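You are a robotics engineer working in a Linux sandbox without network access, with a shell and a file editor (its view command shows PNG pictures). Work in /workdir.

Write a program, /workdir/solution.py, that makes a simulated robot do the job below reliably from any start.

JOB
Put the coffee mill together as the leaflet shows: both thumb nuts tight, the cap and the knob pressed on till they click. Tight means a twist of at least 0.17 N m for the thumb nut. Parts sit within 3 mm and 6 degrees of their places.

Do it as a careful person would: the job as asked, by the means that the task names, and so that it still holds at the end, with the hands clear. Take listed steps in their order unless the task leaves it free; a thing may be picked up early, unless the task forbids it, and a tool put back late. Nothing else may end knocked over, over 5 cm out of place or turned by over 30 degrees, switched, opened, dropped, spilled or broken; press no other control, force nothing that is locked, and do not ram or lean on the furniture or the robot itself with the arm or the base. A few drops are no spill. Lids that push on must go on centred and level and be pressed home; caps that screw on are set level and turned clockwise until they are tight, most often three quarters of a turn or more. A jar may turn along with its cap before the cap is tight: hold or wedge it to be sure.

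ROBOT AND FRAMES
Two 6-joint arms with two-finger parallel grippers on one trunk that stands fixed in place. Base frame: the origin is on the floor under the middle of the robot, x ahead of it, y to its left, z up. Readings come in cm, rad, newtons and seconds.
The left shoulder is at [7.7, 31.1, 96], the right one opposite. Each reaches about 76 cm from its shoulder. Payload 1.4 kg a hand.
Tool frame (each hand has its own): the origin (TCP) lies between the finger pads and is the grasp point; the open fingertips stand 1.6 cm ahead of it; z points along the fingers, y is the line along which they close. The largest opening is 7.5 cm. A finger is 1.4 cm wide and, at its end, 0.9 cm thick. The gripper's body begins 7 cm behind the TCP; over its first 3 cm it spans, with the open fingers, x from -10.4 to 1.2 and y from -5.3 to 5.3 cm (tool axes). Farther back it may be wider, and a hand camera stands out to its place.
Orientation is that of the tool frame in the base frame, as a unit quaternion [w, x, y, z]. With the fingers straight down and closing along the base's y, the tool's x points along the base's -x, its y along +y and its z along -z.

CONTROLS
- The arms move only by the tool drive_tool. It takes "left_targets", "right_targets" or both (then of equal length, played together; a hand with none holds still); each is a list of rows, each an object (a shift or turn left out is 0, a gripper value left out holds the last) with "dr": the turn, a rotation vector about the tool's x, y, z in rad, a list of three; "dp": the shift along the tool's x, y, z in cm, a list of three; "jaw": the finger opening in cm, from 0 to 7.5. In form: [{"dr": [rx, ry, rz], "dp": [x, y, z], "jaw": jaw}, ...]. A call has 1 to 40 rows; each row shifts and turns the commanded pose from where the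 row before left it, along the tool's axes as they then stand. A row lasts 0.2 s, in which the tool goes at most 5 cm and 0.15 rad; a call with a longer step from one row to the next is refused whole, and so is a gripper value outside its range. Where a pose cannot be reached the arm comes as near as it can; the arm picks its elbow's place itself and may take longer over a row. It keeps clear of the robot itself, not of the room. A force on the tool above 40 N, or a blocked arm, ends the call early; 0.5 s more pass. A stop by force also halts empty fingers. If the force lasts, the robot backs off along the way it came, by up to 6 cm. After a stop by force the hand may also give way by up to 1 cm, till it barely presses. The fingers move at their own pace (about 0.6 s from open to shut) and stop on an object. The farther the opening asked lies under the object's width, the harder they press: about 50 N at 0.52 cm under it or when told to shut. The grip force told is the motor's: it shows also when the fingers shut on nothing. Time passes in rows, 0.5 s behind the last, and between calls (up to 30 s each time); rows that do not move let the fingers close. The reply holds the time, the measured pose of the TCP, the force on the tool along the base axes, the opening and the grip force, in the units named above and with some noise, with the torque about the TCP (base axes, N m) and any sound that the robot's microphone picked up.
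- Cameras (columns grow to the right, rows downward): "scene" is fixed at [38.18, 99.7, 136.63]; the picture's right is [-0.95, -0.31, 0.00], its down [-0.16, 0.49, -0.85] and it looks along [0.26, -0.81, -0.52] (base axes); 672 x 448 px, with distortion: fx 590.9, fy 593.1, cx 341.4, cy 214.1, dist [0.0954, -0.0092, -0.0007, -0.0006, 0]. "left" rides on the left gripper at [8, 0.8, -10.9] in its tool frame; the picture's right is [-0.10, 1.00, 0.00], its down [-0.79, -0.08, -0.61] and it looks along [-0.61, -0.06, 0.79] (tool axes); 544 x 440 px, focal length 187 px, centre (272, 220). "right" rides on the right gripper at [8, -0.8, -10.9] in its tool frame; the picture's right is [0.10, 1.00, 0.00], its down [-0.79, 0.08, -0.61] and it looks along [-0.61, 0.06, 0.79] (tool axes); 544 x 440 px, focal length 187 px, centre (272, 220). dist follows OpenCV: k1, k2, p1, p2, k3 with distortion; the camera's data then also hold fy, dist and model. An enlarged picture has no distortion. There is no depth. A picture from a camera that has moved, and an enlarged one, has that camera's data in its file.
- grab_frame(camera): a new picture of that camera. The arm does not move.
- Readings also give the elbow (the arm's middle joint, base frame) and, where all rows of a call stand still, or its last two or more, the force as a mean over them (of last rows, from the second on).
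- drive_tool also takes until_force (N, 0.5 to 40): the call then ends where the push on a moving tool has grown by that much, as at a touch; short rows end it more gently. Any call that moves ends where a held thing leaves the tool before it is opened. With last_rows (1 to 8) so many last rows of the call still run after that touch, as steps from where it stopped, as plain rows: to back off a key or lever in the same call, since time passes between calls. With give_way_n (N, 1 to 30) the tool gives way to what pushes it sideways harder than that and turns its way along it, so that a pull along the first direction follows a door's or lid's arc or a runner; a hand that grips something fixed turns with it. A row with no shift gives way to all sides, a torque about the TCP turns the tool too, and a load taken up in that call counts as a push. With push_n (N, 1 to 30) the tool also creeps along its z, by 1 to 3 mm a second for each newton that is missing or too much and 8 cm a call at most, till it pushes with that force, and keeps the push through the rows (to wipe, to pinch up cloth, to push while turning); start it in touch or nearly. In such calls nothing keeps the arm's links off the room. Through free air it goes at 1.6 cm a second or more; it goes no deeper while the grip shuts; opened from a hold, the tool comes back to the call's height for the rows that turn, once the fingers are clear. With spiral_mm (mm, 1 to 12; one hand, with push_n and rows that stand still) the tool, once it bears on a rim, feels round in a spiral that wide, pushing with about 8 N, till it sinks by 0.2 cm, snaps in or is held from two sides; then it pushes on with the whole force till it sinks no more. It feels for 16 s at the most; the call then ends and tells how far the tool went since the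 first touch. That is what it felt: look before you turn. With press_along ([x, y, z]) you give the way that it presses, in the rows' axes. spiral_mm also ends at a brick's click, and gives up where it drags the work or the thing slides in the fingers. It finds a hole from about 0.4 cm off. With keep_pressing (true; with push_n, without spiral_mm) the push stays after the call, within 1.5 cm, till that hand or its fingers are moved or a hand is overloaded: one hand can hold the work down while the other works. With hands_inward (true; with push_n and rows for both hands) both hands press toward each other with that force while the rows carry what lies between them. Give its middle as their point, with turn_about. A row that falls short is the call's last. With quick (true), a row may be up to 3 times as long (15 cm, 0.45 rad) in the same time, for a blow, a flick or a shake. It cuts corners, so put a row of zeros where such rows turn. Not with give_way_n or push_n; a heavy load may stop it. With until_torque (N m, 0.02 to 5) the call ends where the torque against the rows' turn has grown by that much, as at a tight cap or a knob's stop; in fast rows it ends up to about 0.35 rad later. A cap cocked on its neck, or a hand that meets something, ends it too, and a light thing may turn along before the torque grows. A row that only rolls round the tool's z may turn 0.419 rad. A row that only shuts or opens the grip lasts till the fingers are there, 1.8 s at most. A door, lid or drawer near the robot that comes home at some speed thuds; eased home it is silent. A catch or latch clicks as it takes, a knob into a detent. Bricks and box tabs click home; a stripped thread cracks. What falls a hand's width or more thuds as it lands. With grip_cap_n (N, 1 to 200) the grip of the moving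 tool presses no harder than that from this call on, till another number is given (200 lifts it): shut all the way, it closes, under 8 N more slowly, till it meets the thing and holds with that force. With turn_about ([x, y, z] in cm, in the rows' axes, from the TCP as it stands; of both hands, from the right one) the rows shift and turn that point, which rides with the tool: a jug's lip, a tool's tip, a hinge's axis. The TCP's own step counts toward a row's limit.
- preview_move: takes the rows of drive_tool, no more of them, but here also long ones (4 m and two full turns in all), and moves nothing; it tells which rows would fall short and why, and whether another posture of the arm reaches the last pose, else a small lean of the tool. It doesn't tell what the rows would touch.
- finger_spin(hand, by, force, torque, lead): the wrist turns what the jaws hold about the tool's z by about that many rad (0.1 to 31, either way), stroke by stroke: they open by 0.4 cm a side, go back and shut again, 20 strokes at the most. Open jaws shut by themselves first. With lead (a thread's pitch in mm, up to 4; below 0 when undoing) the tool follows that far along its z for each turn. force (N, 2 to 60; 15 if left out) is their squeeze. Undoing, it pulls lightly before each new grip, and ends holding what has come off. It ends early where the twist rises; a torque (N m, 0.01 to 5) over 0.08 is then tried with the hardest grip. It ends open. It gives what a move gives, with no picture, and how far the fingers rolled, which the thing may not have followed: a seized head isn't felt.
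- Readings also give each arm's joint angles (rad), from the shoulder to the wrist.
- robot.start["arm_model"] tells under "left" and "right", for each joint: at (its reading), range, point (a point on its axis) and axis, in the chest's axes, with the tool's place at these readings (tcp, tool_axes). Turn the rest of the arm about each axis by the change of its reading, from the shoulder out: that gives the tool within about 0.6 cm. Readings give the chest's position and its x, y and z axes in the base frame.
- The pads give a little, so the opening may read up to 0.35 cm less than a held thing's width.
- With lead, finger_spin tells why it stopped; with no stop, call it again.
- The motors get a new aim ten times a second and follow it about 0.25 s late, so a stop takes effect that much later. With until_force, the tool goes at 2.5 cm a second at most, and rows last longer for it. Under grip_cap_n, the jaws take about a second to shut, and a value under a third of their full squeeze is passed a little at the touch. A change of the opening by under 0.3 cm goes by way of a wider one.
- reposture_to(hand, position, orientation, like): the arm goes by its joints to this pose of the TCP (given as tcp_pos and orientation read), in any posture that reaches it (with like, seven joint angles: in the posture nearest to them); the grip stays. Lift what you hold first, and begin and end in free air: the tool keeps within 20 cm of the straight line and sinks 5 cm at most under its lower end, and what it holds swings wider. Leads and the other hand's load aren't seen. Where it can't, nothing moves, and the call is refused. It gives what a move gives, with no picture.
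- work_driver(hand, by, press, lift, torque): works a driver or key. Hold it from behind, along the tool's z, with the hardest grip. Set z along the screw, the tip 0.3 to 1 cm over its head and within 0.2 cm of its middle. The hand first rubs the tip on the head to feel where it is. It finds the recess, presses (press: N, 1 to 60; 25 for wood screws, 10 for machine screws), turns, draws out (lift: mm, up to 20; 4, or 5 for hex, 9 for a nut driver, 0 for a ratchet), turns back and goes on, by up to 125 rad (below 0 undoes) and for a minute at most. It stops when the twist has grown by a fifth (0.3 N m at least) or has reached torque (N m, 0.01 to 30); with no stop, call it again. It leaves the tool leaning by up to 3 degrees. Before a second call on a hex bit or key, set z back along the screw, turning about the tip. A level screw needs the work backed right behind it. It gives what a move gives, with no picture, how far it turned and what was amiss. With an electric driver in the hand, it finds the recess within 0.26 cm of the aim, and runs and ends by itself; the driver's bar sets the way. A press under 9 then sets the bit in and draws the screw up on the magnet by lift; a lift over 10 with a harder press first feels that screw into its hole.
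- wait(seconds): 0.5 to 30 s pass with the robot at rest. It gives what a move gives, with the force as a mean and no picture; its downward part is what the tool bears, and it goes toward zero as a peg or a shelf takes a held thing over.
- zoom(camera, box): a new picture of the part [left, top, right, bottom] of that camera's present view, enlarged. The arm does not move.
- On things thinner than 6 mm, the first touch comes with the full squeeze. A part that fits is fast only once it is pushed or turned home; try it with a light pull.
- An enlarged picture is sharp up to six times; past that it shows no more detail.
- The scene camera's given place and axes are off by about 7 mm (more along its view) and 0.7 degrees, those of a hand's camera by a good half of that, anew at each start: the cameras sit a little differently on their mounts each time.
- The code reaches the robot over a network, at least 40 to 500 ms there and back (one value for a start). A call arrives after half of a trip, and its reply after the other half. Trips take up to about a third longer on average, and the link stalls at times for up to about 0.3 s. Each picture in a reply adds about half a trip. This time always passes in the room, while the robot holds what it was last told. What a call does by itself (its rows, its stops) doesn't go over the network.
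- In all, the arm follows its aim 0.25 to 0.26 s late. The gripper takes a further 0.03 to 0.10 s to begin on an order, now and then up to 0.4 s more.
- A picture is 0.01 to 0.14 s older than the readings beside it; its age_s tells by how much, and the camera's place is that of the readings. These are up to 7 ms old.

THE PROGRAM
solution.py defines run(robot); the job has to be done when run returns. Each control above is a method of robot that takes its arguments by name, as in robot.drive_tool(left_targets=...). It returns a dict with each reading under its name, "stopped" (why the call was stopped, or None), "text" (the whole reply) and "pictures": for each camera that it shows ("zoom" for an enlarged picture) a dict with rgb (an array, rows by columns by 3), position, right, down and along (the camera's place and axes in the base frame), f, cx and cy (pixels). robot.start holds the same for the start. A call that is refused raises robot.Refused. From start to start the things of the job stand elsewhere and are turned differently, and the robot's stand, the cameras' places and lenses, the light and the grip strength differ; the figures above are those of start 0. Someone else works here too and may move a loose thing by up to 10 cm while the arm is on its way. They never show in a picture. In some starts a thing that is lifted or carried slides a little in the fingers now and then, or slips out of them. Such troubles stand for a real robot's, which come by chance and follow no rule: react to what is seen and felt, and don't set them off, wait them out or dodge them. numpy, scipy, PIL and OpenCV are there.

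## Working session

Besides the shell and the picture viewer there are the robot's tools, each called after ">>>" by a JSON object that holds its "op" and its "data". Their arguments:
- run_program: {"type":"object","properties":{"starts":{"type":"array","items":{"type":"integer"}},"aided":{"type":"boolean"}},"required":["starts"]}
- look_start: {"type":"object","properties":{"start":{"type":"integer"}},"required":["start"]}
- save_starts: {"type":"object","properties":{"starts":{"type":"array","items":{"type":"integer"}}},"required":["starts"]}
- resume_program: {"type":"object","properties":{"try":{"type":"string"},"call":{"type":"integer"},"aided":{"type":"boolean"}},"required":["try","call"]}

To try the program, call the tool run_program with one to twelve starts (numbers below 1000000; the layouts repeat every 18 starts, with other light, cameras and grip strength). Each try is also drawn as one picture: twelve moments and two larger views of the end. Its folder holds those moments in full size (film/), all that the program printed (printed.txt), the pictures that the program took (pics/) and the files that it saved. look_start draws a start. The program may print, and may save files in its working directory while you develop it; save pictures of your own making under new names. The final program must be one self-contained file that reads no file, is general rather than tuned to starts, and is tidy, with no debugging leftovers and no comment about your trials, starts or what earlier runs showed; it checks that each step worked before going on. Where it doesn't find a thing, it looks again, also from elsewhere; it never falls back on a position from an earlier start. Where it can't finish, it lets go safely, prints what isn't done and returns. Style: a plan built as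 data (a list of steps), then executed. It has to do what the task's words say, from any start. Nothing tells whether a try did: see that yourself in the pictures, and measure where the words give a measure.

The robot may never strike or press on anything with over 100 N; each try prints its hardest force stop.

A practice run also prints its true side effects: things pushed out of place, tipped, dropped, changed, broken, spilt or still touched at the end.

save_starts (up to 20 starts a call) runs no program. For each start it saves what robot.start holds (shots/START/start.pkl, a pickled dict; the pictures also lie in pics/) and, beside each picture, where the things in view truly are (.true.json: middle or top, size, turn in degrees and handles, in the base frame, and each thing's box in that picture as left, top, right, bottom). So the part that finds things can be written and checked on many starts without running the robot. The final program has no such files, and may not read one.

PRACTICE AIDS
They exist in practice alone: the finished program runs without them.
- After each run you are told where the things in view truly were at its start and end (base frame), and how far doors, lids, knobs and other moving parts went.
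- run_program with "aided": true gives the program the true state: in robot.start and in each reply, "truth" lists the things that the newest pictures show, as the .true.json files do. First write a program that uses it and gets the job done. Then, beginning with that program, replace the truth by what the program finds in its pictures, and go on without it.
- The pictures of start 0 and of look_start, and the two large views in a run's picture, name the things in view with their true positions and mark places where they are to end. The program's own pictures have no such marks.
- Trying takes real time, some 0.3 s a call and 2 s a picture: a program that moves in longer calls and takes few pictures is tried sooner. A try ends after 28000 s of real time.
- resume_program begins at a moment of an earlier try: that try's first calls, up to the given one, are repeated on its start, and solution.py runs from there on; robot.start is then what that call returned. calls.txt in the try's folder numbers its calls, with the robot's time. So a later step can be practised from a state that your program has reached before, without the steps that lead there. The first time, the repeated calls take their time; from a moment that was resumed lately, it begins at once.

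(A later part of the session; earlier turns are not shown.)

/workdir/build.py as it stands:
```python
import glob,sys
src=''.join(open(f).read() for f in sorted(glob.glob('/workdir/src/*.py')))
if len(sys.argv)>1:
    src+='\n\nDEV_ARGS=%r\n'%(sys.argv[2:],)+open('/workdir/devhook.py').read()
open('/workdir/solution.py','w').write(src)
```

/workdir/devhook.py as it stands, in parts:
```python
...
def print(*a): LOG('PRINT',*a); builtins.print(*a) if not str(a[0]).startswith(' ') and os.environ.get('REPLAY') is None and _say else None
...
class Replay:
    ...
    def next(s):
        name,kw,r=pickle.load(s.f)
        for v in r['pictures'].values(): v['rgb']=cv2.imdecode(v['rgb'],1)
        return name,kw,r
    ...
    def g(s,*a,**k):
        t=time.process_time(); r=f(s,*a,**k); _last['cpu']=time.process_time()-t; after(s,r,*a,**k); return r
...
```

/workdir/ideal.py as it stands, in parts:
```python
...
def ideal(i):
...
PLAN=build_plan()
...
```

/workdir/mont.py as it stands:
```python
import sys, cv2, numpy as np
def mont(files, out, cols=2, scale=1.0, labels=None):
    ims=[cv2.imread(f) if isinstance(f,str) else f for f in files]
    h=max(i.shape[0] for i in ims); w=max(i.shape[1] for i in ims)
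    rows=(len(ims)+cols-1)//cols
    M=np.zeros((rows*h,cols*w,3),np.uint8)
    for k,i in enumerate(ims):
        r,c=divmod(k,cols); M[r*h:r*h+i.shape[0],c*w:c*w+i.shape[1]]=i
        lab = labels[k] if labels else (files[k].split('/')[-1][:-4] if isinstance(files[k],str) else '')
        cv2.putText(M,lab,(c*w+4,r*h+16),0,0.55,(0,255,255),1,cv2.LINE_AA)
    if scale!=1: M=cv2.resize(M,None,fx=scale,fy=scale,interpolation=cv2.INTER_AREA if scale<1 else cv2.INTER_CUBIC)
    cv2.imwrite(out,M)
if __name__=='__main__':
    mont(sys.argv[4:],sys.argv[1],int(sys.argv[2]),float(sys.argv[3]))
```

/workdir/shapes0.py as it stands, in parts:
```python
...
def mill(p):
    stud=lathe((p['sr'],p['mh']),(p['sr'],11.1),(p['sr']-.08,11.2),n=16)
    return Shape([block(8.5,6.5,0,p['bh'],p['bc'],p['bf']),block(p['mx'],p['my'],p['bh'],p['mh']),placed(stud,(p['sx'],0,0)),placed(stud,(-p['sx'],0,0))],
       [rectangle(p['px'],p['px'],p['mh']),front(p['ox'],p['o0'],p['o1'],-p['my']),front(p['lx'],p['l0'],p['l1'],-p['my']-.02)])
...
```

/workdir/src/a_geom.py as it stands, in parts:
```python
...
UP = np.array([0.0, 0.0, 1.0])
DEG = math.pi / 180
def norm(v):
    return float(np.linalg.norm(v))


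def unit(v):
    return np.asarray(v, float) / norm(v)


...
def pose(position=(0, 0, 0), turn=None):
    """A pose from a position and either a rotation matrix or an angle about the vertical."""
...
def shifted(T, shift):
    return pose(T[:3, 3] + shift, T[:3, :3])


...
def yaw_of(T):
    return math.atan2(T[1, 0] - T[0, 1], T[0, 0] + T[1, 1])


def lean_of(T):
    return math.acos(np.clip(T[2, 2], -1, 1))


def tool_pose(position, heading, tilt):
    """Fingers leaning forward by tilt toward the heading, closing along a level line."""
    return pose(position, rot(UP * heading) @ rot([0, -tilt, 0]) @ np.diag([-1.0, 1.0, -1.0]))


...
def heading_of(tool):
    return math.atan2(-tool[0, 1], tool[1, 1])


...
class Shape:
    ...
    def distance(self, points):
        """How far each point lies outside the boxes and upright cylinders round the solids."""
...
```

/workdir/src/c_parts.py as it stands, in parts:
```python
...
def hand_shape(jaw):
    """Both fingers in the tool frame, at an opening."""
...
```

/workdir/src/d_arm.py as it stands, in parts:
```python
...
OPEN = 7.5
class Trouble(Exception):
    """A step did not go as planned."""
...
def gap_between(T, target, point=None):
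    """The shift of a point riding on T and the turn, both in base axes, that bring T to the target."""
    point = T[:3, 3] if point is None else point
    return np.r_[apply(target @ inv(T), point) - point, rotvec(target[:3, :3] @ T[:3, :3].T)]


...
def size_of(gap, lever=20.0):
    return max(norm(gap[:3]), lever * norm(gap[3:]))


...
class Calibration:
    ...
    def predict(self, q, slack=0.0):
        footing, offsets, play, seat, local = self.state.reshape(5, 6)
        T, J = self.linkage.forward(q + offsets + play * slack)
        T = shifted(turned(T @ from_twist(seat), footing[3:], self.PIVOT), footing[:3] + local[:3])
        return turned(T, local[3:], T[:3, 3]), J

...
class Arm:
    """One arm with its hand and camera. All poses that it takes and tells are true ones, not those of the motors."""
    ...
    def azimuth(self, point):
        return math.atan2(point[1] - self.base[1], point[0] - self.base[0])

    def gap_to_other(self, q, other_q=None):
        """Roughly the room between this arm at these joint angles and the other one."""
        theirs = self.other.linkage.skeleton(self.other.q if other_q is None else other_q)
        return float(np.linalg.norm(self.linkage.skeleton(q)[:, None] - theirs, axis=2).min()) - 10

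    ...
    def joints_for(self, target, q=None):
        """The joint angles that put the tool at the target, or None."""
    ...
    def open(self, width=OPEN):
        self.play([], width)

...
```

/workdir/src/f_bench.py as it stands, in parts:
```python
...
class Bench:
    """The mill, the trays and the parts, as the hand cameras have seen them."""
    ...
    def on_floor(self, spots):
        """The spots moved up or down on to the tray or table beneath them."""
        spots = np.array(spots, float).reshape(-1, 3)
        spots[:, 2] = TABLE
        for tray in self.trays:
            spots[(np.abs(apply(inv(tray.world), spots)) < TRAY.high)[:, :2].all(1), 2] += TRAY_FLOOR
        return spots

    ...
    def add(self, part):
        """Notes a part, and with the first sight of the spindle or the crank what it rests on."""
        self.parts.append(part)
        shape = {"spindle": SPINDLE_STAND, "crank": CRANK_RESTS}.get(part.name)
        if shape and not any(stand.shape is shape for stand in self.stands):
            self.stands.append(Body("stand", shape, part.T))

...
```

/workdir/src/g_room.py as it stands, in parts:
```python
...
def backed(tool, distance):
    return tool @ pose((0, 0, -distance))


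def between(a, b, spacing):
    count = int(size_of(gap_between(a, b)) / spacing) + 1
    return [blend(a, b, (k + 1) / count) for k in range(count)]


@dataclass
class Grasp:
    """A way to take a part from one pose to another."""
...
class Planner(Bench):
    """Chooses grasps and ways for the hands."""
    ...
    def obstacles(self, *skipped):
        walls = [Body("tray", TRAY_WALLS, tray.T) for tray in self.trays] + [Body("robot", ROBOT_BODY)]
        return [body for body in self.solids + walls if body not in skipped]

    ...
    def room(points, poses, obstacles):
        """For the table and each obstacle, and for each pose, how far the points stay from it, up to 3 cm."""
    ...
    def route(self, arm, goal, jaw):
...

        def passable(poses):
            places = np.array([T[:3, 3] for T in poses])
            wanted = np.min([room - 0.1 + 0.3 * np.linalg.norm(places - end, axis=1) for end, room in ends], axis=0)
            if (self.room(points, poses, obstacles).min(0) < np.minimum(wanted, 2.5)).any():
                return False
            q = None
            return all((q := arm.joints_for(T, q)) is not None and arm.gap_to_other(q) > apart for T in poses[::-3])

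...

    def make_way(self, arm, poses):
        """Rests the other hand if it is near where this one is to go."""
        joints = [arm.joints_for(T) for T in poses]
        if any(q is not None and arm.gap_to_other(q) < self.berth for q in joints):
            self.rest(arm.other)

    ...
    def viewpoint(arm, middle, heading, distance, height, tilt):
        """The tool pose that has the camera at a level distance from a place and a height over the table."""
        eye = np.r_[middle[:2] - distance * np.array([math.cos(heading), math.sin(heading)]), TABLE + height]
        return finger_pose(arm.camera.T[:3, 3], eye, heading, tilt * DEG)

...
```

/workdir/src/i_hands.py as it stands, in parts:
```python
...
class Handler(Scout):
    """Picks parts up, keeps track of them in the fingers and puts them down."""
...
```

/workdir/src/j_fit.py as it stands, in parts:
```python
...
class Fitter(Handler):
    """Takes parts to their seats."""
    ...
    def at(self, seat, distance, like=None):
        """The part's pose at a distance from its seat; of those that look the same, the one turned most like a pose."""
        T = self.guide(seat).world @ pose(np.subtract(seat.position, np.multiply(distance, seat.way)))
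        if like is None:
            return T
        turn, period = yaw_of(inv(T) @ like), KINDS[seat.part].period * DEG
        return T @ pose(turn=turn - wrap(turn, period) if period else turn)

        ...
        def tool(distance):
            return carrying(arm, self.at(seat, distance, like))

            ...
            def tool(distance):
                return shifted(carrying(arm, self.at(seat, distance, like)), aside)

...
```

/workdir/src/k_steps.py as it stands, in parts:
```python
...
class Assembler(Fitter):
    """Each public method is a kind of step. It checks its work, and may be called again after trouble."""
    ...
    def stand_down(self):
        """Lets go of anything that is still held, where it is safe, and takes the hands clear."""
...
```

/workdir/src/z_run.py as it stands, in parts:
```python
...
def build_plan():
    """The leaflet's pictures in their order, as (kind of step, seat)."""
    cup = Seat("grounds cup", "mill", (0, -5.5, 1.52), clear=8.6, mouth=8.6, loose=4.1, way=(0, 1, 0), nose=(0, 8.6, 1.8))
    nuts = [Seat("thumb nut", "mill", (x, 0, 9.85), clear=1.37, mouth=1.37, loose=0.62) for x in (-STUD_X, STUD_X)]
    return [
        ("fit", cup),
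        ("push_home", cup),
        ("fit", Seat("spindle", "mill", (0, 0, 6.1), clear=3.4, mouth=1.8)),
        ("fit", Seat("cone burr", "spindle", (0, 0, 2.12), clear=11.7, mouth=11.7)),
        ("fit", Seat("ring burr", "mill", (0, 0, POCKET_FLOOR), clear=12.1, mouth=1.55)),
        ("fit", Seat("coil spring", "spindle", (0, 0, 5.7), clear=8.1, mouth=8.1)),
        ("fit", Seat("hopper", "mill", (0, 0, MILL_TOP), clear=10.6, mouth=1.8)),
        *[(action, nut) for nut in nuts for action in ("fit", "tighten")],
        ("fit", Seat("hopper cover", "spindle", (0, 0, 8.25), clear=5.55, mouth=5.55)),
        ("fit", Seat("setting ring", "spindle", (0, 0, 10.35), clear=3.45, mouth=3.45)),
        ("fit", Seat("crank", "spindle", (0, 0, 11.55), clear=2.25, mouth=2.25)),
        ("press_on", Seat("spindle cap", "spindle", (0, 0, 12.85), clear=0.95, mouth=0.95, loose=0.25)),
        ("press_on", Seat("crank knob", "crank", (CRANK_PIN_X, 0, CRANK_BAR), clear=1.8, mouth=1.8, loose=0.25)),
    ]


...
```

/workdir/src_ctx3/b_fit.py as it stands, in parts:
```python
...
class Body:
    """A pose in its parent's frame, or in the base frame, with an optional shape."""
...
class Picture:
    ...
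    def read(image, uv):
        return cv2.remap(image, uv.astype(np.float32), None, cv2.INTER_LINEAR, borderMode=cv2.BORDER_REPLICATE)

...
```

```bash
cd /workdir && cat > dry.py <<'E'
# dry run of the whole plan with a perfect robot: tests planning only.  python dry.py LAYOUT [seed for moved parts]
exec(open('/workdir/ideal.py').read())
def LOG(*a): pass
def G(g): return g
stats={'rows':0,'rests':0,'blind':0,'mingap':99}
def follow(s,poses,jaw=None,free=True,push=(0,0,0),**o):
    for T in poses:
        q=s.joints_for(T,s.q)
        if q is None: raise Trouble(f'the {s.side} arm does not reach that far')
        s.q=s.aim=q; stats['rows']+=1
    stats['mingap']=min(stats['mingap'],s.gap_to_other(s.q))
    s.tool.T=s.calibration.predict(s.q)[0]
    if jaw is not None: setjaw(s,jaw)
    return {'text':'click'}
def setjaw(s,j): s.jaw=j; s.fingers.shape=hand_shape(j)
Arm.follow=follow; Arm.relax=lambda s:None; Arm.open=lambda s,w=OPEN:setjaw(s,w)
Arm.settle=lambda s,T,*a,**k:bool(follow(s,[T]))
Arm.picture=lambda *a,**k:None; Arm.learn=lambda *a:None; Arm.twist=lambda *a:.6
class Fit:
    def __init__(s,*a,**k): pass
_g=Handler.grip
def grip(s,part,g):
    Arm.shut=lambda a,f:(setjaw(a,part.kind.width),part.kind.width)[1]
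    notes.append(f'{part.name[-6:]}:{g.arm.side[0]}{180-lean_of(g.hold)/DEG:.0f}({g.score:.1f})'); _g(s,part,g)
Handler.grip=grip
Bench.orient=lambda *a:None; Bench.examine=lambda *a:1; Handler.inspect=lambda *a:1; Fitter.sight=lambda *a:None
Assembler.gauge=lambda *a:None
def locate(s,arm,part,seat):
    if s.action!='fit': part.T=s.at(seat,0)
    return s.distance(part,seat)
Fitter.locate=locate
def feed(arm,home,*a): follow(arm,[home]); return 0
Fitter.feed=staticmethod(feed)
_w=Planner.watch
def watch(s,arm,work):
    _w(s,arm,work); d=norm((arm.camera.place-s.mill.place)[:2])
    if arm.T[2,3]>99.9 and arm.T[0,3]<31: notes.append('BLIND')
    elif d>36: notes.append('w%.0f'%d)
Planner.watch=watch
i=int(sys.argv[1]); b=ideal(i); notes=[]; t=time.process_time()
for arm in b.arms: follow(arm,[b.viewpoint(arm,b.trays[b.arms.index(arm)].place,arm.azimuth(b.trays[b.arms.index(arm)].place),28,31,30)])
rng=np.random.default_rng(int(sys.argv[2])) if len(sys.argv)>2 else None
def displace(name):
    p=next(p for p in b.parts if p.name==name and not p.seat)
    for _ in range(200):
        a=rng.uniform(0,6.28); T=pose(b.on_floor(p.place+rng.uniform(3,10)*np.array([np.cos(a),np.sin(a),0]))[0],yaw_of(p.T)+rng.normal(0,.1))
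        if b.room(p.kind.skin,[shifted(T,.1*UP)],b.obstacles(p))[:-1].min()>0.05 and b.room(p.kind.skin,[T],[o for o in b.solids if o is not p])[:-1].min()>1: p.T=T; return
try:
    for b.action,seat in PLAN:
        if rng and b.action in('fit','press_on') and seat.part!='spindle' and rng.random()<.5: displace(seat.part); notes.append('*')
        getattr(b,b.action)(seat)
    b.stand_down(); res='ok'
except Trouble as e: res=f'FAIL {b.action} {seat.part}: {e}'
print(i,res,'rows',stats['rows'],'gap %.1f'%stats['mingap'],'cpu %.0f'%(time.process_time()-t),' '.join(notes))
E
nproc; export OMP_NUM_THREADS=1; time (seq 0 17 | xargs -P 8 -n 1 python dry.py)
```

```text
2
0 FAIL fit grounds cup: the left hand finds no free way rows 22 gap 45.0 cpu 3 ds cup:l45(2.0)
9 FAIL fit grounds cup: the left hand finds no free way rows 22 gap 45.3 cpu 3 ds cup:l45(2.0)
10 FAIL fit grounds cup: the left hand finds no free way rows 37 gap 5.2 cpu 2 ds cup:l45(1.9)
6 FAIL fit thumb nut: the left hand finds no free way rows 587 gap 12.9 cpu 49 ds cup:l45(2.1) pindle:l35(2.7) e burr:l40(2.6) g burr:l45(1.4) spring:l35(1.7) hopper:r50(1.9) mb nut:l50(1.3) mb nut:l50(1.3)
7 FAIL fit thumb nut: the left hand finds no free way rows 593 gap 11.0 cpu 50 ds cup:l45(2.1) pindle:l35(2.7) e burr:l40(2.6) g burr:l45(1.4) spring:l30(1.7) hopper:r55(2.2) mb nut:l45(1.5) mb nut:l50(1.2)
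1 FAIL fit thumb nut: the left hand finds no free way rows 600 gap 9.7 cpu 53 ds cup:l45(2.0) pindle:l35(2.6) e burr:l40(2.6) g burr:l50(1.5) spring:l30(1.7) hopper:r60(1.3) mb nut:l45(1.6) mb nut:l50(0.8)
3 FAIL fit thumb nut: the left hand finds no free way rows 616 gap 4.7 cpu 53 ds cup:l45(2.0) pindle:l35(2.6) e burr:l40(2.6) g burr:l50(1.5) spring:l30(2.3) hopper:r55(2.2) mb nut:l45(2.3) mb nut:l50(1.5)
13 FAIL fit grounds cup: the left hand finds no free way rows 22 gap 45.8 cpu 3 ds cup:l45(2.0)
4 FAIL fit thumb nut: the left hand finds no free way rows 591 gap 8.8 cpu 55 ds cup:l45(1.9) pindle:l35(2.6) w41 e burr:l40(2.6) g burr:l40(1.4) spring:l30(1.7) hopper:r50(2.4) mb nut:l35(1.7) mb nut:l25(1.0)
2 FAIL fit thumb nut: the left hand finds no free way rows 570 gap 12.5 cpu 56 ds cup:l45(2.0) pindle:l35(2.7) e burr:l40(2.6) g burr:l40(1.4) spring:l30(1.7) hopper:l60(1.7) mb nut:l45(1.5) mb nut:l50(1.2)
17 FAIL fit grounds cup: the left hand finds no free way rows 23 gap 43.0 cpu 4 ds cup:l45(1.9)
5 FAIL tighten thumb nut: the left hand finds no free way rows 690 gap 6.5 cpu 61 ds cup:l45(2.0) pindle:l35(2.7) e burr:l40(2.6) g burr:r50(1.5) spring:l30(2.3) hopper:l50(2.4) mb nut:l45(2.2) mb nut:l20(1.6) w41
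11 FAIL fit thumb nut: the left hand finds no free way rows 593 gap 11.7 cpu 56 ds cup:l45(2.1) pindle:l35(2.7) e burr:l40(2.6) g burr:l40(1.4) spring:l30(1.7) hopper:r55(1.6) mb nut:l45(1.5) mb nut:l20(1.2)
12 FAIL fit thumb nut: the left hand finds no free way rows 583 gap 11.1 cpu 57 ds cup:l45(1.8) w41 pindle:l35(2.5) w41 e burr:l40(2.5) g burr:l50(1.4) spring:l30(1.7) hopper:l55(2.1) mb nut:l35(1.7) mb nut:l25(1.6)
14 FAIL fit thumb nut: the left hand finds no free way rows 600 gap 10.2 cpu 54 ds cup:l45(2.0) pindle:l35(2.6) e burr:l40(2.6) g burr:l50(1.4) spring:l30(1.7) hopper:r50(2.2) mb nut:l45(1.6) mb nut:l50(0.8)
16 FAIL fit thumb nut: the left hand finds no free way rows 665 gap 9.7 cpu 55 ds cup:l45(2.0) pindle:l40(2.5) e burr:l40(2.6) g burr:r50(1.5) spring:l35(1.7) hopper:r45(2.5) mb nut:l45(1.7) mb nut:l50(0.8)
15 FAIL fit thumb nut: the left hand finds no free way rows 668 gap 11.0 cpu 58 ds cup:l45(1.9) w41 pindle:l35(2.5) w41 e burr:l40(2.6) g burr:r50(1.5) spring:l30(1.7) hopper:r45(2.5) mb nut:l35(1.8) mb nut:l50(0.6)Traceback (most recent call last):
  File "/workdir/dry.py", line 41, in <module>
    for arm in b.arms: follow(arm,[b.viewpoint(arm,b.trays[b.arms.index(arm)].place,arm.azimuth(b.trays[b.arms.index(arm)].place),28,31,30)])
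                       ~~~~~~^^^^^^^^^^^^^^^^^^^^^^^^^^^^^^^^^^^^^^^^^^^^^^^^^^^^^^^^^^^^^^^^^^^^^^^^^^^^^^^^^^^^^^^^^^^^^^^^^^^^^^^^^^^^^^^^
  File "/workdir/dry.py", line 9, in follow
    if q is None: raise Trouble(f'the {s.side} arm does not reach that far')
                  ^^^^^^^^^^^^^^^^^^^^^^^^^^^^^^^^^^^^^^^^^^^^^^^^^^^^^^^^^^
Trouble: the left arm does not reach that far

real	6m2.517s
user	11m24.680s
sys	0m2.480s
```

```bash
cd /workdir && python - <<'E'
s=open('dry.py').read()
s=s.replace("rng=np.random.default_rng(int(sys.argv[2])) if len(sys.argv)>2 else None","rng=np.random.default_rng(int(os.environ['MOVE'])) if 'MOVE' in os.environ else None\nfirst,last=map(int,os.environ.get('STEPS','0,99').split(','))\nassemble(b,first)")
s=s.replace("for b.action,seat in PLAN:","for b.action,seat in PLAN[first:last]:")
s=s.replace("for arm in b.arms: follow(arm,[b.viewpoint(arm,b.trays[b.arms.index(arm)].place,arm.azimuth(b.trays[b.arms.index(arm)].place),28,31,30)])","for arm in b.arms: follow(arm,[tool_pose((40,arm.base[1],100),0,.5)])")
s=s.replace("except Trouble as e: res=f'FAIL {b.action} {seat.part}: {e}'","""except Trouble as e:
    res=f'FAIL {b.action} {seat.part}: {e}'; tb=sys.exc_info()[2]; names=[]
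    while tb.tb_next: tb=tb.tb_next; names.append(tb.tb_frame.f_code.co_name)
    L=tb.tb_frame.f_locals
    if 'nodes' in L:
        a=L['arm']; print(names,'nodes',[T[:3,3].round().tolist() for T in L['nodes']],'reached',L['reached'],'ends',[round(r,2) for _,r in L['ends']],'apart',L['apart'],'other',a.other.T[:3,3],'gap',a.gap_to_other(a.joints_for(L['goal'])),heading_of(a.T)/DEG,heading_of(L['goal'])/DEG)
        for T in (a.T,L['goal']): print({o.name:round(r,2) for o,r in zip(L['obstacles']+[Body('table')],b.room(L['points'],[T],L['obstacles'])[:,0]) if r<3})""")
open('dry.py','w').write(s)
E
export OMP_NUM_THREADS=1; STEPS=0,2 python dry.py 0 & STEPS=0,2 python dry.py 10; wait;  STEPS=9,11 python dry.py 6 & STEPS=9,11 python dry.py 5; wait
```

```text
['fit', 'bring', 'present', 'travel', 'route'] nodes [[47.0, 44.0, 80.0], [37.0, 11.0, 79.0], [47.0, 44.0, 84.0], [40.0, 42.0, 84.0], [47.0, 44.0, 89.0], [40.0, 42.0, 89.0], [32.0, 39.0, 89.0], [47.0, 44.0, 95.0], [40.0, 42.0, 95.0], [32.0, 39.0, 95.0], [47.0, 44.0, 102.0], [40.0, 42.0, 102.0], [32.0, 39.0, 102.0], [31.0, 15.0, 88.0], [37.0, 11.0, 94.0], [31.0, 15.0, 94.0], [37.0, 11.0, 101.0], [31.0, 15.0, 101.0], [24.0, 19.0, 101.0]] reached {0, 2, 3, 4, 5, 6, 7, 8, 9, 10, 11, 12, 13, 14, 15, 16, 17, 18} ends [np.float64(2.0), np.float64(1.14)] apart 6.0 other [ 40.   -30.02 100.  ] gap 32.24304381934684 2.000157509718823 0.9999635039788093
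{'tray': np.float64(2.0), 'table': np.float64(2.5)}
{'mill': np.float64(1.14), 'table': np.float64(1.52)}
0 FAIL fit grounds cup: the left hand finds no free way rows 23 gap 50.0 cpu 3 ds cup:l45(2.0)
['fit', 'bring', 'present', 'travel', 'route'] nodes [[39.0, 47.0, 80.0], [37.0, 11.0, 79.0], [39.0, 47.0, 84.0], [39.0, 47.0, 89.0], [33.0, 44.0, 89.0], [39.0, 47.0, 95.0], [33.0, 44.0, 95.0], [39.0, 47.0, 102.0], [33.0, 44.0, 102.0], [26.0, 40.0, 102.0], [31.0, 15.0, 88.0], [24.0, 19.0, 88.0], [37.0, 11.0, 94.0], [31.0, 15.0, 94.0], [24.0, 19.0, 94.0], [37.0, 11.0, 101.0], [31.0, 15.0, 101.0], [24.0, 19.0, 101.0]] reached {0, 2, 3, 4, 5, 6, 7, 8, 9, 10, 11, 12, 13, 14, 15, 16, 17} ends [np.float64(2.5), np.float64(1.14)] apart 6.0 other [ 40.   -30.02 100.  ] gap 29.300238222948394 0.9999322023831425 11.999927233622374
{'table': np.float64(2.5)}
{'mill': np.float64(1.14), 'table': np.float64(1.52)}
10 FAIL fit grounds cup: the left hand finds no free way rows 24 gap 50.0 cpu 3 ds cup:l45(1.9)
['fit', 'bring', 'present', 'travel', 'route'] nodes [[62.0, 36.0, 78.0], [51.0, -1.0, 89.0], [62.0, 36.0, 82.0], [55.0, 36.0, 82.0], [48.0, 35.0, 82.0], [62.0, 36.0, 87.0], [55.0, 36.0, 87.0], [48.0, 35.0, 87.0], [62.0, 36.0, 93.0], [55.0, 36.0, 93.0], [48.0, 35.0, 93.0], [62.0, 36.0, 100.0], [55.0, 36.0, 100.0], [48.0, 35.0, 100.0], [45.0, 3.0, 89.0], [39.0, 8.0, 89.0], [51.0, -1.0, 93.0], [45.0, 3.0, 93.0], [39.0, 8.0, 93.0], [51.0, -1.0, 98.0], [45.0, 3.0, 98.0], [39.0, 8.0, 98.0], [45.0, 3.0, 104.0], [39.0, 8.0, 104.0], [45.0, 3.0, 111.0], [39.0, 8.0, 111.0]] reached {0, 2, 3, 4, 5, 6, 7, 8, 9, 10, 11, 12, 13, 14, 15, 16, 17, 18, 19, 20, 21, 22, 23, 24, 25} ends [np.float64(2.0), np.float64(1.68)] apart 6.0 other [ 40.   -30.02 100.  ] gap 14.482073709806187 13.99995833478176 18.00000794256013
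{'tray': np.float64(2.0), 'table': np.float64(2.5)}
{'mill': np.float64(2.0), 'hopper': np.float64(1.68)}
6 FAIL fit thumb nut: the left hand finds no free way rows 25 gap 50.0 cpu 8 mb nut:l50(1.3)
['tighten', 'make_way', 'rest', 'route'] nodes [[51.0, 7.0, 91.0], [30.0, 42.0, 100.0], [38.0, 14.0, 91.0], [51.0, 7.0, 95.0], [45.0, 10.0, 95.0], [38.0, 14.0, 95.0], [45.0, 10.0, 100.0], [38.0, 14.0, 100.0], [38.0, 14.0, 106.0], [24.0, 39.0, 100.0], [30.0, 42.0, 104.0], [24.0, 39.0, 104.0], [17.0, 35.0, 104.0], [30.0, 42.0, 109.0], [24.0, 39.0, 109.0]] reached {0, 3} ends [np.float64(1.02), np.float64(3.0)] apart 6.0 other [ 40.69 -13.59  97.88] gap 47.05250170109097 -64.00005297229555 -0.0
{'spindle': np.float64(1.89), 'hopper': np.float64(1.02)}
{}
5 FAIL tighten thumb nut: the left hand finds no free way rows 70 gap 13.1 cpu 12 mb nut:l20(1.6) w41
```

```bash
cd /workdir && python - <<'E'
p='src/g_room.py'; s=open(p).read()
a=s.index('        def passable(poses):'); b=s.index('    def make_way')
s=s[:a]+'''        def passable(poses, growth):
            places = np.array([T[:3, 3] for T in poses])
            wanted = np.min([room - 0.1 + growth * np.linalg.norm(places - end, axis=1) for end, room in ends], axis=0)
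            if (self.room(points, poses, obstacles).min(0) < np.minimum(wanted, 1.3 + 4 * growth)).any():
                return False
            q = None
            return all((q := arm.joints_for(T, q)) is not None and arm.gap_to_other(q) > apart for T in poses[::-3])

        stops = [shifted(T, rise * UP + pull * unit((arm.base - T[:3, 3]) * [1, 1, 0]))
                 for T in (arm.T, goal) for rise in (0, 4, 9, 15, 22) for pull in (0, 7, 15) if rise or pull]
        stops += [backed(T, back) for T in (arm.T, goal) for back in (5, 10)]
        for growth in (0.3, 0.1, 0.0):
            nodes = [arm.T, goal] + [T for T in stops if passable([T], growth)]
            path = shortest_path(nodes, lambda a, b: passable(between(a, b, 1.5), growth))
            if path:
                return path
        raise Trouble(f"the {arm.side} hand finds no free way")

'''+s[b:]
s=s.replace('''@dataclass
class Grasp''','''def shortest_path(nodes, linked):
    """The poses that lead from the first node to the second one in few and short legs, or None."""
    length = np.array([[size_of(gap_between(a, b)) for b in nodes] for a in nodes])
    heap, reached = [(0.0, 0.0, [0])], set()
    while heap:
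        _, cost, path = heapq.heappop(heap)
        last = path[-1]
        if last in reached or (len(path) > 1 and not linked(nodes[path[-2]], nodes[last])):
            continue
        if last == 1:
            return [nodes[k] for k in path[1:]]
        reached.add(last)
        for k in set(range(len(nodes))) - reached:
            total = cost + length[last, k] + 4
            heapq.heappush(heap, (total + length[k, 1] + 4 * (k != 1), total, path + [k]))
    return None


@dataclass
class Grasp''')
open(p,'w').write(s)
E
export OMP_NUM_THREADS=1; STEPS=0,2 python dry.py 0 & STEPS=0,2 python dry.py 10; wait;  STEPS=9,99 python dry.py 6 & STEPS=9,99 python dry.py 5; wait; python build.py dev quick
```

```text
10 ok rows 116 gap 10.0 cpu 6 ds cup:l45(1.9)
0 ok rows 114 gap 12.7 cpu 7 ds cup:l45(2.0)
6 ok rows 497 gap 10.0 cpu 37 mb nut:l50(1.3) w47  cover:r45(2.1) g ring:r45(0.1) crank:r45(1.1) le cap:r45(1.3) k knob:r35(2.7)
5 ok rows 654 gap 12.9 cpu 50 mb nut:l20(1.6) w41  cover:l30(2.3) g ring:l40(-0.7) crank:l35(1.3) le cap:l35(0.5) k knob:r40(2.6)
```

>>> {"op": "run_program", "data": {"starts": [0,5,6,10,12,15]}}

```text
start 0: the program ran to its end; ended at 434 s after 311 calls; force stops 0; side effects: none; picture: runs/021_start0/film.png
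truly, at the start (base frame, cm): coffee mill middle [51.6, 11.5, 79.6], turned -89.0 degrees; grounds cup middle [48.3, 44.3, 76.6], turned -88.0 degrees; mill spindle middle [67.1, 31.5, 81.4], turned -88.0 degrees; cone burr middle [57.6, 31.1, 76.3], turned -88.0 degrees; coil spring middle [59.3, 40.2, 75.7], turned -88.0 degrees; ring burr middle [47.6, 30.8, 76.0], turned -88.0 degrees; bean hopper middle [63.6, -16.3, 77.2], turned -91.0 degrees; hopper cover middle [53.7, -11.2, 75.5], turned -91.0 degrees; setting ring middle [43.5, -27.2, 75.1], turned -91.0 degrees; mill crank middle [43.6, -17.5, 76.8], turned -91.0 degrees; thumb nut middle [65.6, 46.9, 75.3], turned -88.0 degrees; thumb nut middle [65.8, 40.4, 75.3], turned -88.0 degrees; spindle cap middle [53.6, -18.7, 75.3], turned -91.0 degrees; crank knob middle [53.5, -25.7, 76.3], turned -91.0 degrees; duster middle [47.4, 62.4, 74.7]; burr tray middle [55.8, 38.1, 75.1], turned -88.0 degrees
truly, at the end (base frame, cm): coffee mill middle [51.7, 11.5, 79.6], turned -89.0 degrees; grounds cup middle [49.1, 11.5, 77.5], turned -89.0 degrees; mill spindle middle [51.7, 11.5, 87.0], turned -87.0 degrees; coil spring middle [51.7, 11.5, 87.0], turned -121.0 degrees; bean hopper middle [51.7, 11.5, 86.2], turned -89.0 degrees; hopper cover middle [53.7, -11.2, 75.5], turned -91.0 degrees; setting ring middle [43.5, -27.2, 75.1], turned -91.0 degrees; mill crank middle [43.6, -17.5, 76.8], turned -91.0 degrees; thumb nut middle [65.5, 46.9, 75.3], turned -88.0 degrees; thumb nut middle [65.8, 40.4, 75.3], turned -88.0 degrees; spindle cap middle [53.6, -18.7, 75.3], turned -91.0 degrees; crank knob middle [53.5, -25.7, 76.3], turned -91.0 degrees; burr tray middle [55.8, 38.1, 75.1], turned -88.0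 degrees; duster middle [47.4, 62.4, 74.7]; crank tray middle [53.6, -18.2, 74.9], turned -91.0 degrees
fit thumb nut: the thumb nut is not where it was
fit thumb nut: the thumb nut is not where it was
fit thumb nut: the thumb nut is not where it was
fit thumb nut: the thumb nut is not where it was
fit thumb nut: the thumb nut is not where it was
Not done: fit thumb nut, tighten thumb nut, fit thumb nut, tighten thumb nut, fit hopper cover, fit setting ring, fit crank, press_on spindle cap, press_on crank knob

start 5: the program ran to its end; ended at 306 s after 133 calls; force stops 0; side effects: none; picture: runs/021_start5/film.png
truly, at the start (base frame, cm): coffee mill middle [52.2, 11.8, 79.6], turned -94.0 degrees; grounds cup middle [41.0, 41.9, 76.6], turned -90.0 degrees; mill spindle middle [59.3, 28.3, 81.4], turned -90.0 degrees; cone burr middle [49.8, 28.4, 76.3], turned -90.0 degrees; coil spring middle [51.8, 37.4, 75.7], turned -90.0 degrees; ring burr middle [39.8, 28.4, 76.0], turned -90.0 degrees; bean hopper middle [58.0, -12.1, 77.2], turned -88.0 degrees; hopper cover middle [47.8, -7.5, 75.5], turned -88.0 degrees; setting ring middle [38.5, -24.1, 75.1], turned -88.0 degrees; mill crank middle [38.1, -14.4, 76.8], turned -88.0 degrees; thumb nut middle [58.4, 43.8, 75.3], turned -90.0 degrees; thumb nut middle [58.3, 37.3, 75.3], turned -90.0 degrees; spindle cap middle [48.1, -15.0, 75.3], turned -88.0 degrees; crank knob middle [48.4, -22.0, 76.3], turned -88.0 degrees; crank tray middle [48.1, -14.5, 74.9], turned -88.0 degrees; duster middle [42.4, 62.4, 74.7]
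truly, at the end (base frame, cm): coffee mill middle [52.2, 11.8, 79.6], turned -94.0 degrees; grounds cup middle [45.4, 12.3, 77.5], turned -94.0 degrees; mill spindle middle [59.3, 28.3, 81.4], turned -90.0 degrees; cone burr middle [49.8, 28.4, 76.3], turned -90.0 degrees; coil spring middle [51.8, 37.4, 75.7], turned -90.0 degrees; ring burr middle [39.8, 28.4, 76.0], turned -90.0 degrees; bean hopper middle [58.0, -12.1, 77.2], turned -88.0 degrees; hopper cover middle [47.8, -7.5, 75.5], turned -88.0 degrees; setting ring middle [38.5, -24.1, 75.1], turned -88.0 degrees; mill crank middle [38.1, -14.4, 76.8], turned -88.0 degrees; thumb nut middle [58.4, 43.8, 75.3], turned -90.0 degrees; thumb nut middle [58.3, 37.3, 75.3], turned -90.0 degrees; spindle cap middle [48.1, -15.0, 75.3], turned -88.0 degrees; crank knob middle [48.4, -22.0, 76.3], turned -88.0 degrees; burr tray middle [48.3, 35.4, 75.1], turned -90.0 degrees; duster middle [42.4, 62.4, 74.7]
fit grounds cup: the grounds cup is not to be seen in its place
fit grounds cup: no hand can take the grounds cup to its place
fit grounds cup: no hand can take the grounds cup to its place
fit grounds cup: no hand can take the grounds cup to its place
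fit grounds cup: no hand can take the grounds cup to its place
Not done: fit grounds cup, push_home grounds cup, fit spindle, fit cone burr, fit ring burr, fit coil spring, fit hopper, fit thumb nut, tighten thumb nut, fit thumb nut, tighten thumb nut, fit hopper cover, fit setting ring, fit crank, press_on spindle cap, press_on crank knob

start 6: the program ran to its end; ended at 543 s after 458 calls; force stops 0; side effects: none; picture: runs/021_start6/film.png
truly, at the start (base frame, cm): coffee mill middle [54.9, 4.8, 79.6], turned -117.0 degrees; grounds cup middle [46.3, 41.3, 76.6], turned -91.0 degrees; mill spindle middle [64.4, 27.6, 81.4], turned -91.0 degrees; cone burr middle [54.9, 27.7, 76.3], turned -91.0 degrees; coil spring middle [57.0, 36.7, 75.7], turned -91.0 degrees; ring burr middle [44.9, 27.8, 76.0], turned -91.0 degrees; bean hopper middle [64.4, -20.1, 77.2], turned -85.0 degrees; hopper cover middle [54.0, -16.0, 75.5], turned -85.0 degrees; setting ring middle [45.5, -33.1, 75.1], turned -85.0 degrees; mill crank middle [44.7, -23.4, 76.8], turned -85.0 degrees; thumb nut middle [63.6, 43.1, 75.3], turned -91.0 degrees; thumb nut middle [63.5, 36.6, 75.3], turned -91.0 degrees; spindle cap middle [54.7, -23.5, 75.3], turned -85.0 degrees; crank knob middle [55.3, -30.5, 76.3], turned -85.0 degrees; duster middle [47.4, 57.4, 74.7]; burr tray middle [53.5, 34.7, 75.1], turned -91.0 degrees
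truly, at the end (base frame, cm): coffee mill middle [54.9, 4.8, 79.6], turned -117.0 degrees; grounds cup middle [52.6, 5.9, 77.5], turned -117.0 degrees; mill spindle middle [54.7, 5.2, 87.0], turned -132.0 degrees; cone burr middle [54.8, 5.0, 84.1], turned -132.0 degrees; coil spring middle [54.8, 5.3, 87.0], turned -132.0 degrees; ring burr middle [54.9, 4.8, 83.4], turned -116.0 degrees; bean hopper middle [64.4, -20.1, 77.2], turned -85.0 degrees; hopper cover middle [54.0, -16.0, 75.5], turned -85.0 degrees; setting ring middle [45.5, -33.1, 75.1], turned -85.0 degrees; mill crank middle [44.7, -23.4, 76.8], turned -85.0 degrees; thumb nut middle [63.6, 43.1, 75.3], turned -91.0 degrees; thumb nut middle [63.5, 36.6, 75.3], turned -91.0 degrees; spindle cap middle [54.7, -23.5, 75.3], turned -85.0 degrees; crank knob middle [55.3, -30.5, 76.3], turned -85.0 degrees; duster middle [47.4, 57.4, 74.7]; burr tray middle [53.5, 34.7, 75.1], turned -91.0 degrees
fit grounds cup: the grounds cup is not where it was
fit coil spring: the coil spring does not go in
fit coil spring: the coil spring does not go in
fit coil spring: the coil spring does not go in
fit coil spring: the coil spring does not go in
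fit coil spring: the coil spring does not go in
Not done: fit coil spring, fit hopper, fit thumb nut, tighten thumb nut, fit thumb nut, tighten thumb nut, fit hopper cover, fit setting ring, fit crank, press_on spindle cap, press_on crank knob

start 10: the program ran to its end; ended at 799 s after 596 calls; force stops 0; side effects: none; picture: runs/021_start10/film.png
truly, at the start (base frame, cm): coffee mill middle [51.5, 14.0, 79.6], turned -78.0 degrees; grounds cup middle [40.8, 46.7, 76.6], turned -89.0 degrees; mill spindle middle [59.4, 33.6, 81.4], turned -89.0 degrees; cone burr middle [49.9, 33.4, 76.3], turned -89.0 degrees; coil spring middle [51.7, 42.5, 75.7], turned -89.0 degrees; ring burr middle [39.9, 33.2, 76.0], turned -89.0 degrees; bean hopper middle [62.7, -14.2, 77.2], turned -93.0 degrees; hopper cover middle [53.0, -8.8, 75.5], turned -93.0 degrees; setting ring middle [42.3, -24.5, 75.1], turned -93.0 degrees; mill crank middle [42.7, -14.8, 76.8], turned -93.0 degrees; thumb nut middle [58.1, 49.1, 75.3], turned -89.0 degrees; thumb nut middle [58.2, 42.6, 75.3], turned -89.0 degrees; spindle cap middle [52.6, -16.3, 75.3], turned -93.0 degrees; crank knob middle [52.3, -23.2, 76.3], turned -93.0 degrees; crank tray middle [52.6, -15.8, 74.9], turned -93.0 degrees; duster middle [42.4, 62.4, 74.7]
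truly, at the end (base frame, cm): coffee mill middle [51.5, 14.0, 79.6], turned -78.0 degrees; grounds cup middle [49.0, 13.5, 77.5], turned -78.0 degrees; mill spindle middle [51.5, 14.0, 87.0], turned -76.0 degrees; ring burr middle [51.5, 14.0, 83.4], turned -168.0 degrees; bean hopper middle [51.5, 14.1, 86.2], turned -78.0 degrees; hopper cover middle [51.5, 14.1, 89.4], turned -69.0 degrees; setting ring middle [42.3, -24.5, 75.1], turned -93.0 degrees; mill crank middle [42.7, -14.8, 76.8], turned -93.0 degrees; thumb nut middle [52.7, 8.1, 85.3], turned -179.0 degrees; thumb nut middle [50.2, 19.9, 85.3], turned -159.0 degrees; spindle cap middle [52.6, -16.3, 75.3], turned -93.0 degrees; crank knob middle [52.3, -23.2, 76.3], turned -93.0 degrees; burr tray middle [48.3, 40.4, 75.1], turned -89.0 degrees; duster middle [42.4, 62.4, 74.7]; crank tray middle [52.6, -15.8, 74.9], turned -93.0 degrees
fit grounds cup: the fingers did not get hold of the grounds cup
fit hopper cover: the hopper cover is not to be seen in its place
fit hopper cover: the hopper cover is nowhere to be seen
fit hopper cover: the hopper cover is nowhere to be seen
fit hopper cover: the hopper cover is nowhere to be seen
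fit hopper cover: the hopper cover is nowhere to be seen
Not done: fit hopper cover, fit setting ring, fit crank, press_on spindle cap, press_on crank knob

start 12: the program ran to its end; ended at 845 s after 615 calls; force stops 0; side effects: none; picture: runs/021_start12/film.png
truly, at the start (base frame, cm): coffee mill middle [51.2, 16.5, 79.6], turned -72.0 degrees; grounds cup middle [43.6, 50.3, 76.6], turned -91.0 degrees; mill spindle middle [61.8, 36.5, 81.4], turned -91.0 degrees; cone burr middle [52.3, 36.7, 76.3], turned -91.0 degrees; coil spring middle [54.4, 45.6, 75.7], turned -91.0 degrees; ring burr middle [42.3, 36.8, 76.0], turned -91.0 degrees; bean hopper middle [62.1, -11.1, 77.2], turned -95.0 degrees; hopper cover middle [52.6, -5.3, 75.5], turned -95.0 degrees; setting ring middle [41.2, -20.6, 75.1], turned -95.0 degrees; mill crank middle [42.1, -10.9, 76.8], turned -95.0 degrees; thumb nut middle [61.0, 52.0, 75.3], turned -91.0 degrees; thumb nut middle [60.9, 45.5, 75.3], turned -91.0 degrees; spindle cap middle [51.9, -12.8, 75.3], turned -95.0 degrees; crank knob middle [51.3, -19.7, 76.3], turned -95.0 degrees; duster middle [42.4, 67.4, 74.7]; burr tray middle [50.9, 43.7, 75.1], turned -91.0 degrees
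truly, at the end (base frame, cm): coffee mill middle [51.2, 16.5, 79.6], turned -71.0 degrees; grounds cup middle [48.8, 15.6, 77.5], turned -71.0 degrees; ring burr middle [51.2, 16.5, 83.4], turned -161.0 degrees; bean hopper middle [51.2, 16.6, 86.2], turned -71.0 degrees; hopper cover middle [51.2, 16.7, 89.4], turned -78.0 degrees; setting ring middle [51.2, 16.8, 91.1], turned -31.0 degrees; mill crank middle [52.2, 13.4, 93.0], turned -73.0 degrees; thumb nut middle [49.3, 22.2, 85.3], turned -171.0 degrees; thumb nut middle [53.1, 10.8, 85.3], turned 178.0 degrees; spindle cap middle [51.1, 16.8, 93.8], turned -64.0 degrees; crank knob middle [51.4, -19.7, 76.3], turned -95.0 degrees; burr tray middle [50.9, 43.7, 75.1], turned -91.0 degrees; duster middle [42.4, 67.4, 74.7]
fit grounds cup: the fingers did not get hold of the grounds cup
push_home grounds cup: the grounds cup is 0.3 cm short of its place
push_home grounds cup: the grounds cup is 0.3 cm short of its place
press_on spindle cap: the left arm stopped: stopped in row 2 (left hand): the arm was blocked (hand on something outside); the commanded pose is now the measured one
press_on spindle cap: the left arm stopped: stopped in row 2 (left hand): the arm was blocked (hand on something outside); the commanded pose is now the measured one
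press_on spindle cap: the left arm stopped: stopped in row 2 (left hand): the arm was blocked (hand on something outside); the commanded pose is now the measured one
press_on spindle cap: the left arm stopped: stopped in row 2 (left hand): the arm was blocked (hand on something outside); the commanded pose is now the measured one
press_on spindle cap: the left arm stopped: stopped in row 2 (left hand): the arm was blocked (hand on something outside); the commanded pose is now the measured one
Not done: press_on spindle cap, press_on crank knob

start 15: the program ran to its end; ended at 1440 s after 676 calls; force stops 0; side effects: none; picture: runs/021_start15/film.png
truly, at the start (base frame, cm): coffee mill middle [52.7, 4.5, 79.6], turned -80.0 degrees; grounds cup middle [46.4, 37.3, 76.6], turned -92.0 degrees; mill spindle middle [64.3, 23.3, 81.4], turned -92.0 degrees; cone burr middle [54.9, 23.6, 76.3], turned -92.0 degrees; coil spring middle [57.1, 32.5, 75.7], turned -92.0 degrees; ring burr middle [44.9, 23.9, 76.0], turned -92.0 degrees; bean hopper middle [64.4, -19.8, 77.2], turned -81.0 degrees; hopper cover middle [53.7, -16.4, 75.5], turned -81.0 degrees; setting ring middle [46.3, -33.9, 75.1], turned -81.0 degrees; mill crank middle [44.9, -24.3, 76.8], turned -81.0 degrees; thumb nut middle [63.8, 38.8, 75.3], turned -92.0 degrees; thumb nut middle [63.6, 32.3, 75.3], turned -92.0 degrees; spindle cap middle [54.9, -23.8, 75.3], turned -81.0 degrees; crank knob middle [56.0, -30.7, 76.3], turned -81.0 degrees; duster middle [47.4, 57.4, 74.7]; burr tray middle [53.6, 30.6, 75.1], turned -92.0 degrees
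truly, at the end (base frame, cm): coffee mill middle [52.7, 4.5, 79.6], turned -80.0 degrees; grounds cup middle [50.2, 4.1, 77.5], turned -80.0 degrees; mill spindle middle [52.7, 4.7, 87.0], turned -86.0 degrees; ring burr middle [52.7, 4.5, 83.4], turned -80.0 degrees; bean hopper middle [52.7, 4.6, 86.2], turned -80.0 degrees; hopper cover middle [52.7, 4.7, 89.4], turned -49.0 degrees; setting ring middle [52.7, 4.8, 91.1], turned -22.0 degrees; mill crank middle [52.9, 1.3, 93.0], turned -86.0 degrees; thumb nut middle [51.7, 10.4, 85.3], turned -175.0 degrees; thumb nut middle [53.7, -1.4, 85.3], turned -64.0 degrees; spindle cap middle [55.0, -23.8, 75.3], turned -81.0 degrees; crank knob middle [56.0, -30.7, 76.3], turned -81.0 degrees; duster middle [47.4, 57.4, 74.7]; burr tray middle [53.5, 30.6, 75.1], turned -92.0 degrees; crank tray middle [54.9, -23.3, 74.9], turned -81.0 degrees
fit hopper: the hopper is not where it was
fit crank: the crank is not to be seen in its place
fit crank: the crank is nowhere to be seen
fit crank: the crank is nowhere to be seen
fit crank: the crank is nowhere to be seen
fit crank: the crank is nowhere to be seen
Not done: fit crank, press_on spindle cap, press_on crank knob
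```

```bash
cd /workdir && grep -A9 "STEP fit thumb" runs/021_start0/log.txt | head -24 | sed -E 's/ +/ /g' | cut -c1-200; ls runs/021_start0/ov | grep nut | head -8;  python mont.py v/a.png 4 0.7 $(ls runs/021_start0/ov/*nut* | sed -n 3,6p)
```

```text
[284 374s] === STEP fit thumb nut
[284 374s] pick thumb nut left score 1.56 tilt 45 heads [ 15. -62.82]
[284 374s] route left [[63.0, 44.0, 81.0]] cpu 0.3
[285 383s] play left 17 at [63.26 44.41 81.13] lag [ 0.31 0.92 -0.58 0.36 0.48 0.49] sag [-0.07 -0.01 -0.18 0. -0.03 -0.1 ] F [-1.8 -1.9 0. ] jaw 7.48
[286 383s] learn left surprise [-0.17 0.01 -0.5 ] [-0.55 0.24 0.18] rest 0.001 {'tray': 0.8}
[287 383s] examine thumb nut 0.48 [66.92 45.16 74.4 ] 15.0 hue [ 0.19 -0.71]
[287 383s] PRINT fit thumb nut: the thumb nut is not where it was
[287 383s] STATE thumb nut 287
[287 383s] === STEP fit thumb nut
[287 383s] pick thumb nut left score 1.59 tilt 45 heads [ 15. -62.82]
[287 383s] route left [[64.0, 38.0, 81.0]] cpu 0.4
[288 388s] play left 3 at [63.71 37.87 81.15] lag [ 0.28 -1.01 0.85 -0.4 0.47 0.42] sag [-0.06 0. -0.18 -0.01 -0.02 -0.09] F [ 0.7 0. -0.2] jaw 7.48
[289 388s] learn left surprise [-0.03 0.04 -0.19] [-0.26 0.11 0.1 ] rest 0.001 {'tray': 0.81}
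[290 388s] examine thumb nut 0.21 [67.17 38.89 74.55] 15.0 hue [ 0.25 -0.83]
[290 388s] PRINT fit thumb nut: the thumb nut is not where it was
[290 388s] STATE thumb nut 290
[290 388s] === STEP fit thumb nut
[290 388s] route left [[43.0, 34.0, 100.0]] cpu 0.4
[291 392s] play left 13 at [ 42.9 34.54 100.09] lag [ 0.29 -0.38 -0.77 0.9 -0.36 -0.34] sag [-0.06 -0.01 -0.16 0. -0.01 -0.08] F [ 0.9 0.7 -0.2] jaw 7.48
[292 392s] learn left surprise [-0.02 0.04 0.12] [ 0.14 -0.23 -0.09] rest 0.0 {'mill': 0.71, 'tray': 0.85}
[294 392s] examine thumb nut 0.74 [67.8 45.33 74.51] -0.0 hue [ 0.18 -0.79]
[294 392s] find thumb nut [67.8 45.33 74.51] cpu 0.5
[295 392s] examine thumb nut 0.71 [67.6 38.85 74.51] -0.0 hue [ 0.2 -0.73]
[295 392s] find thumb nut [67.6 38.85 74.51] cpu 0.5
0020_examine_thumb_nut.jpg
0021_examine_thumb_nut.jpg
0129_examine_thumb_nut.jpg
0287_examine_thumb_nut.jpg
0290_examine_thumb_nut.jpg
0294_examine_thumb_nut.jpg
0295_examine_thumb_nut.jpg
0298_examine_thumb_nut.jpg
```

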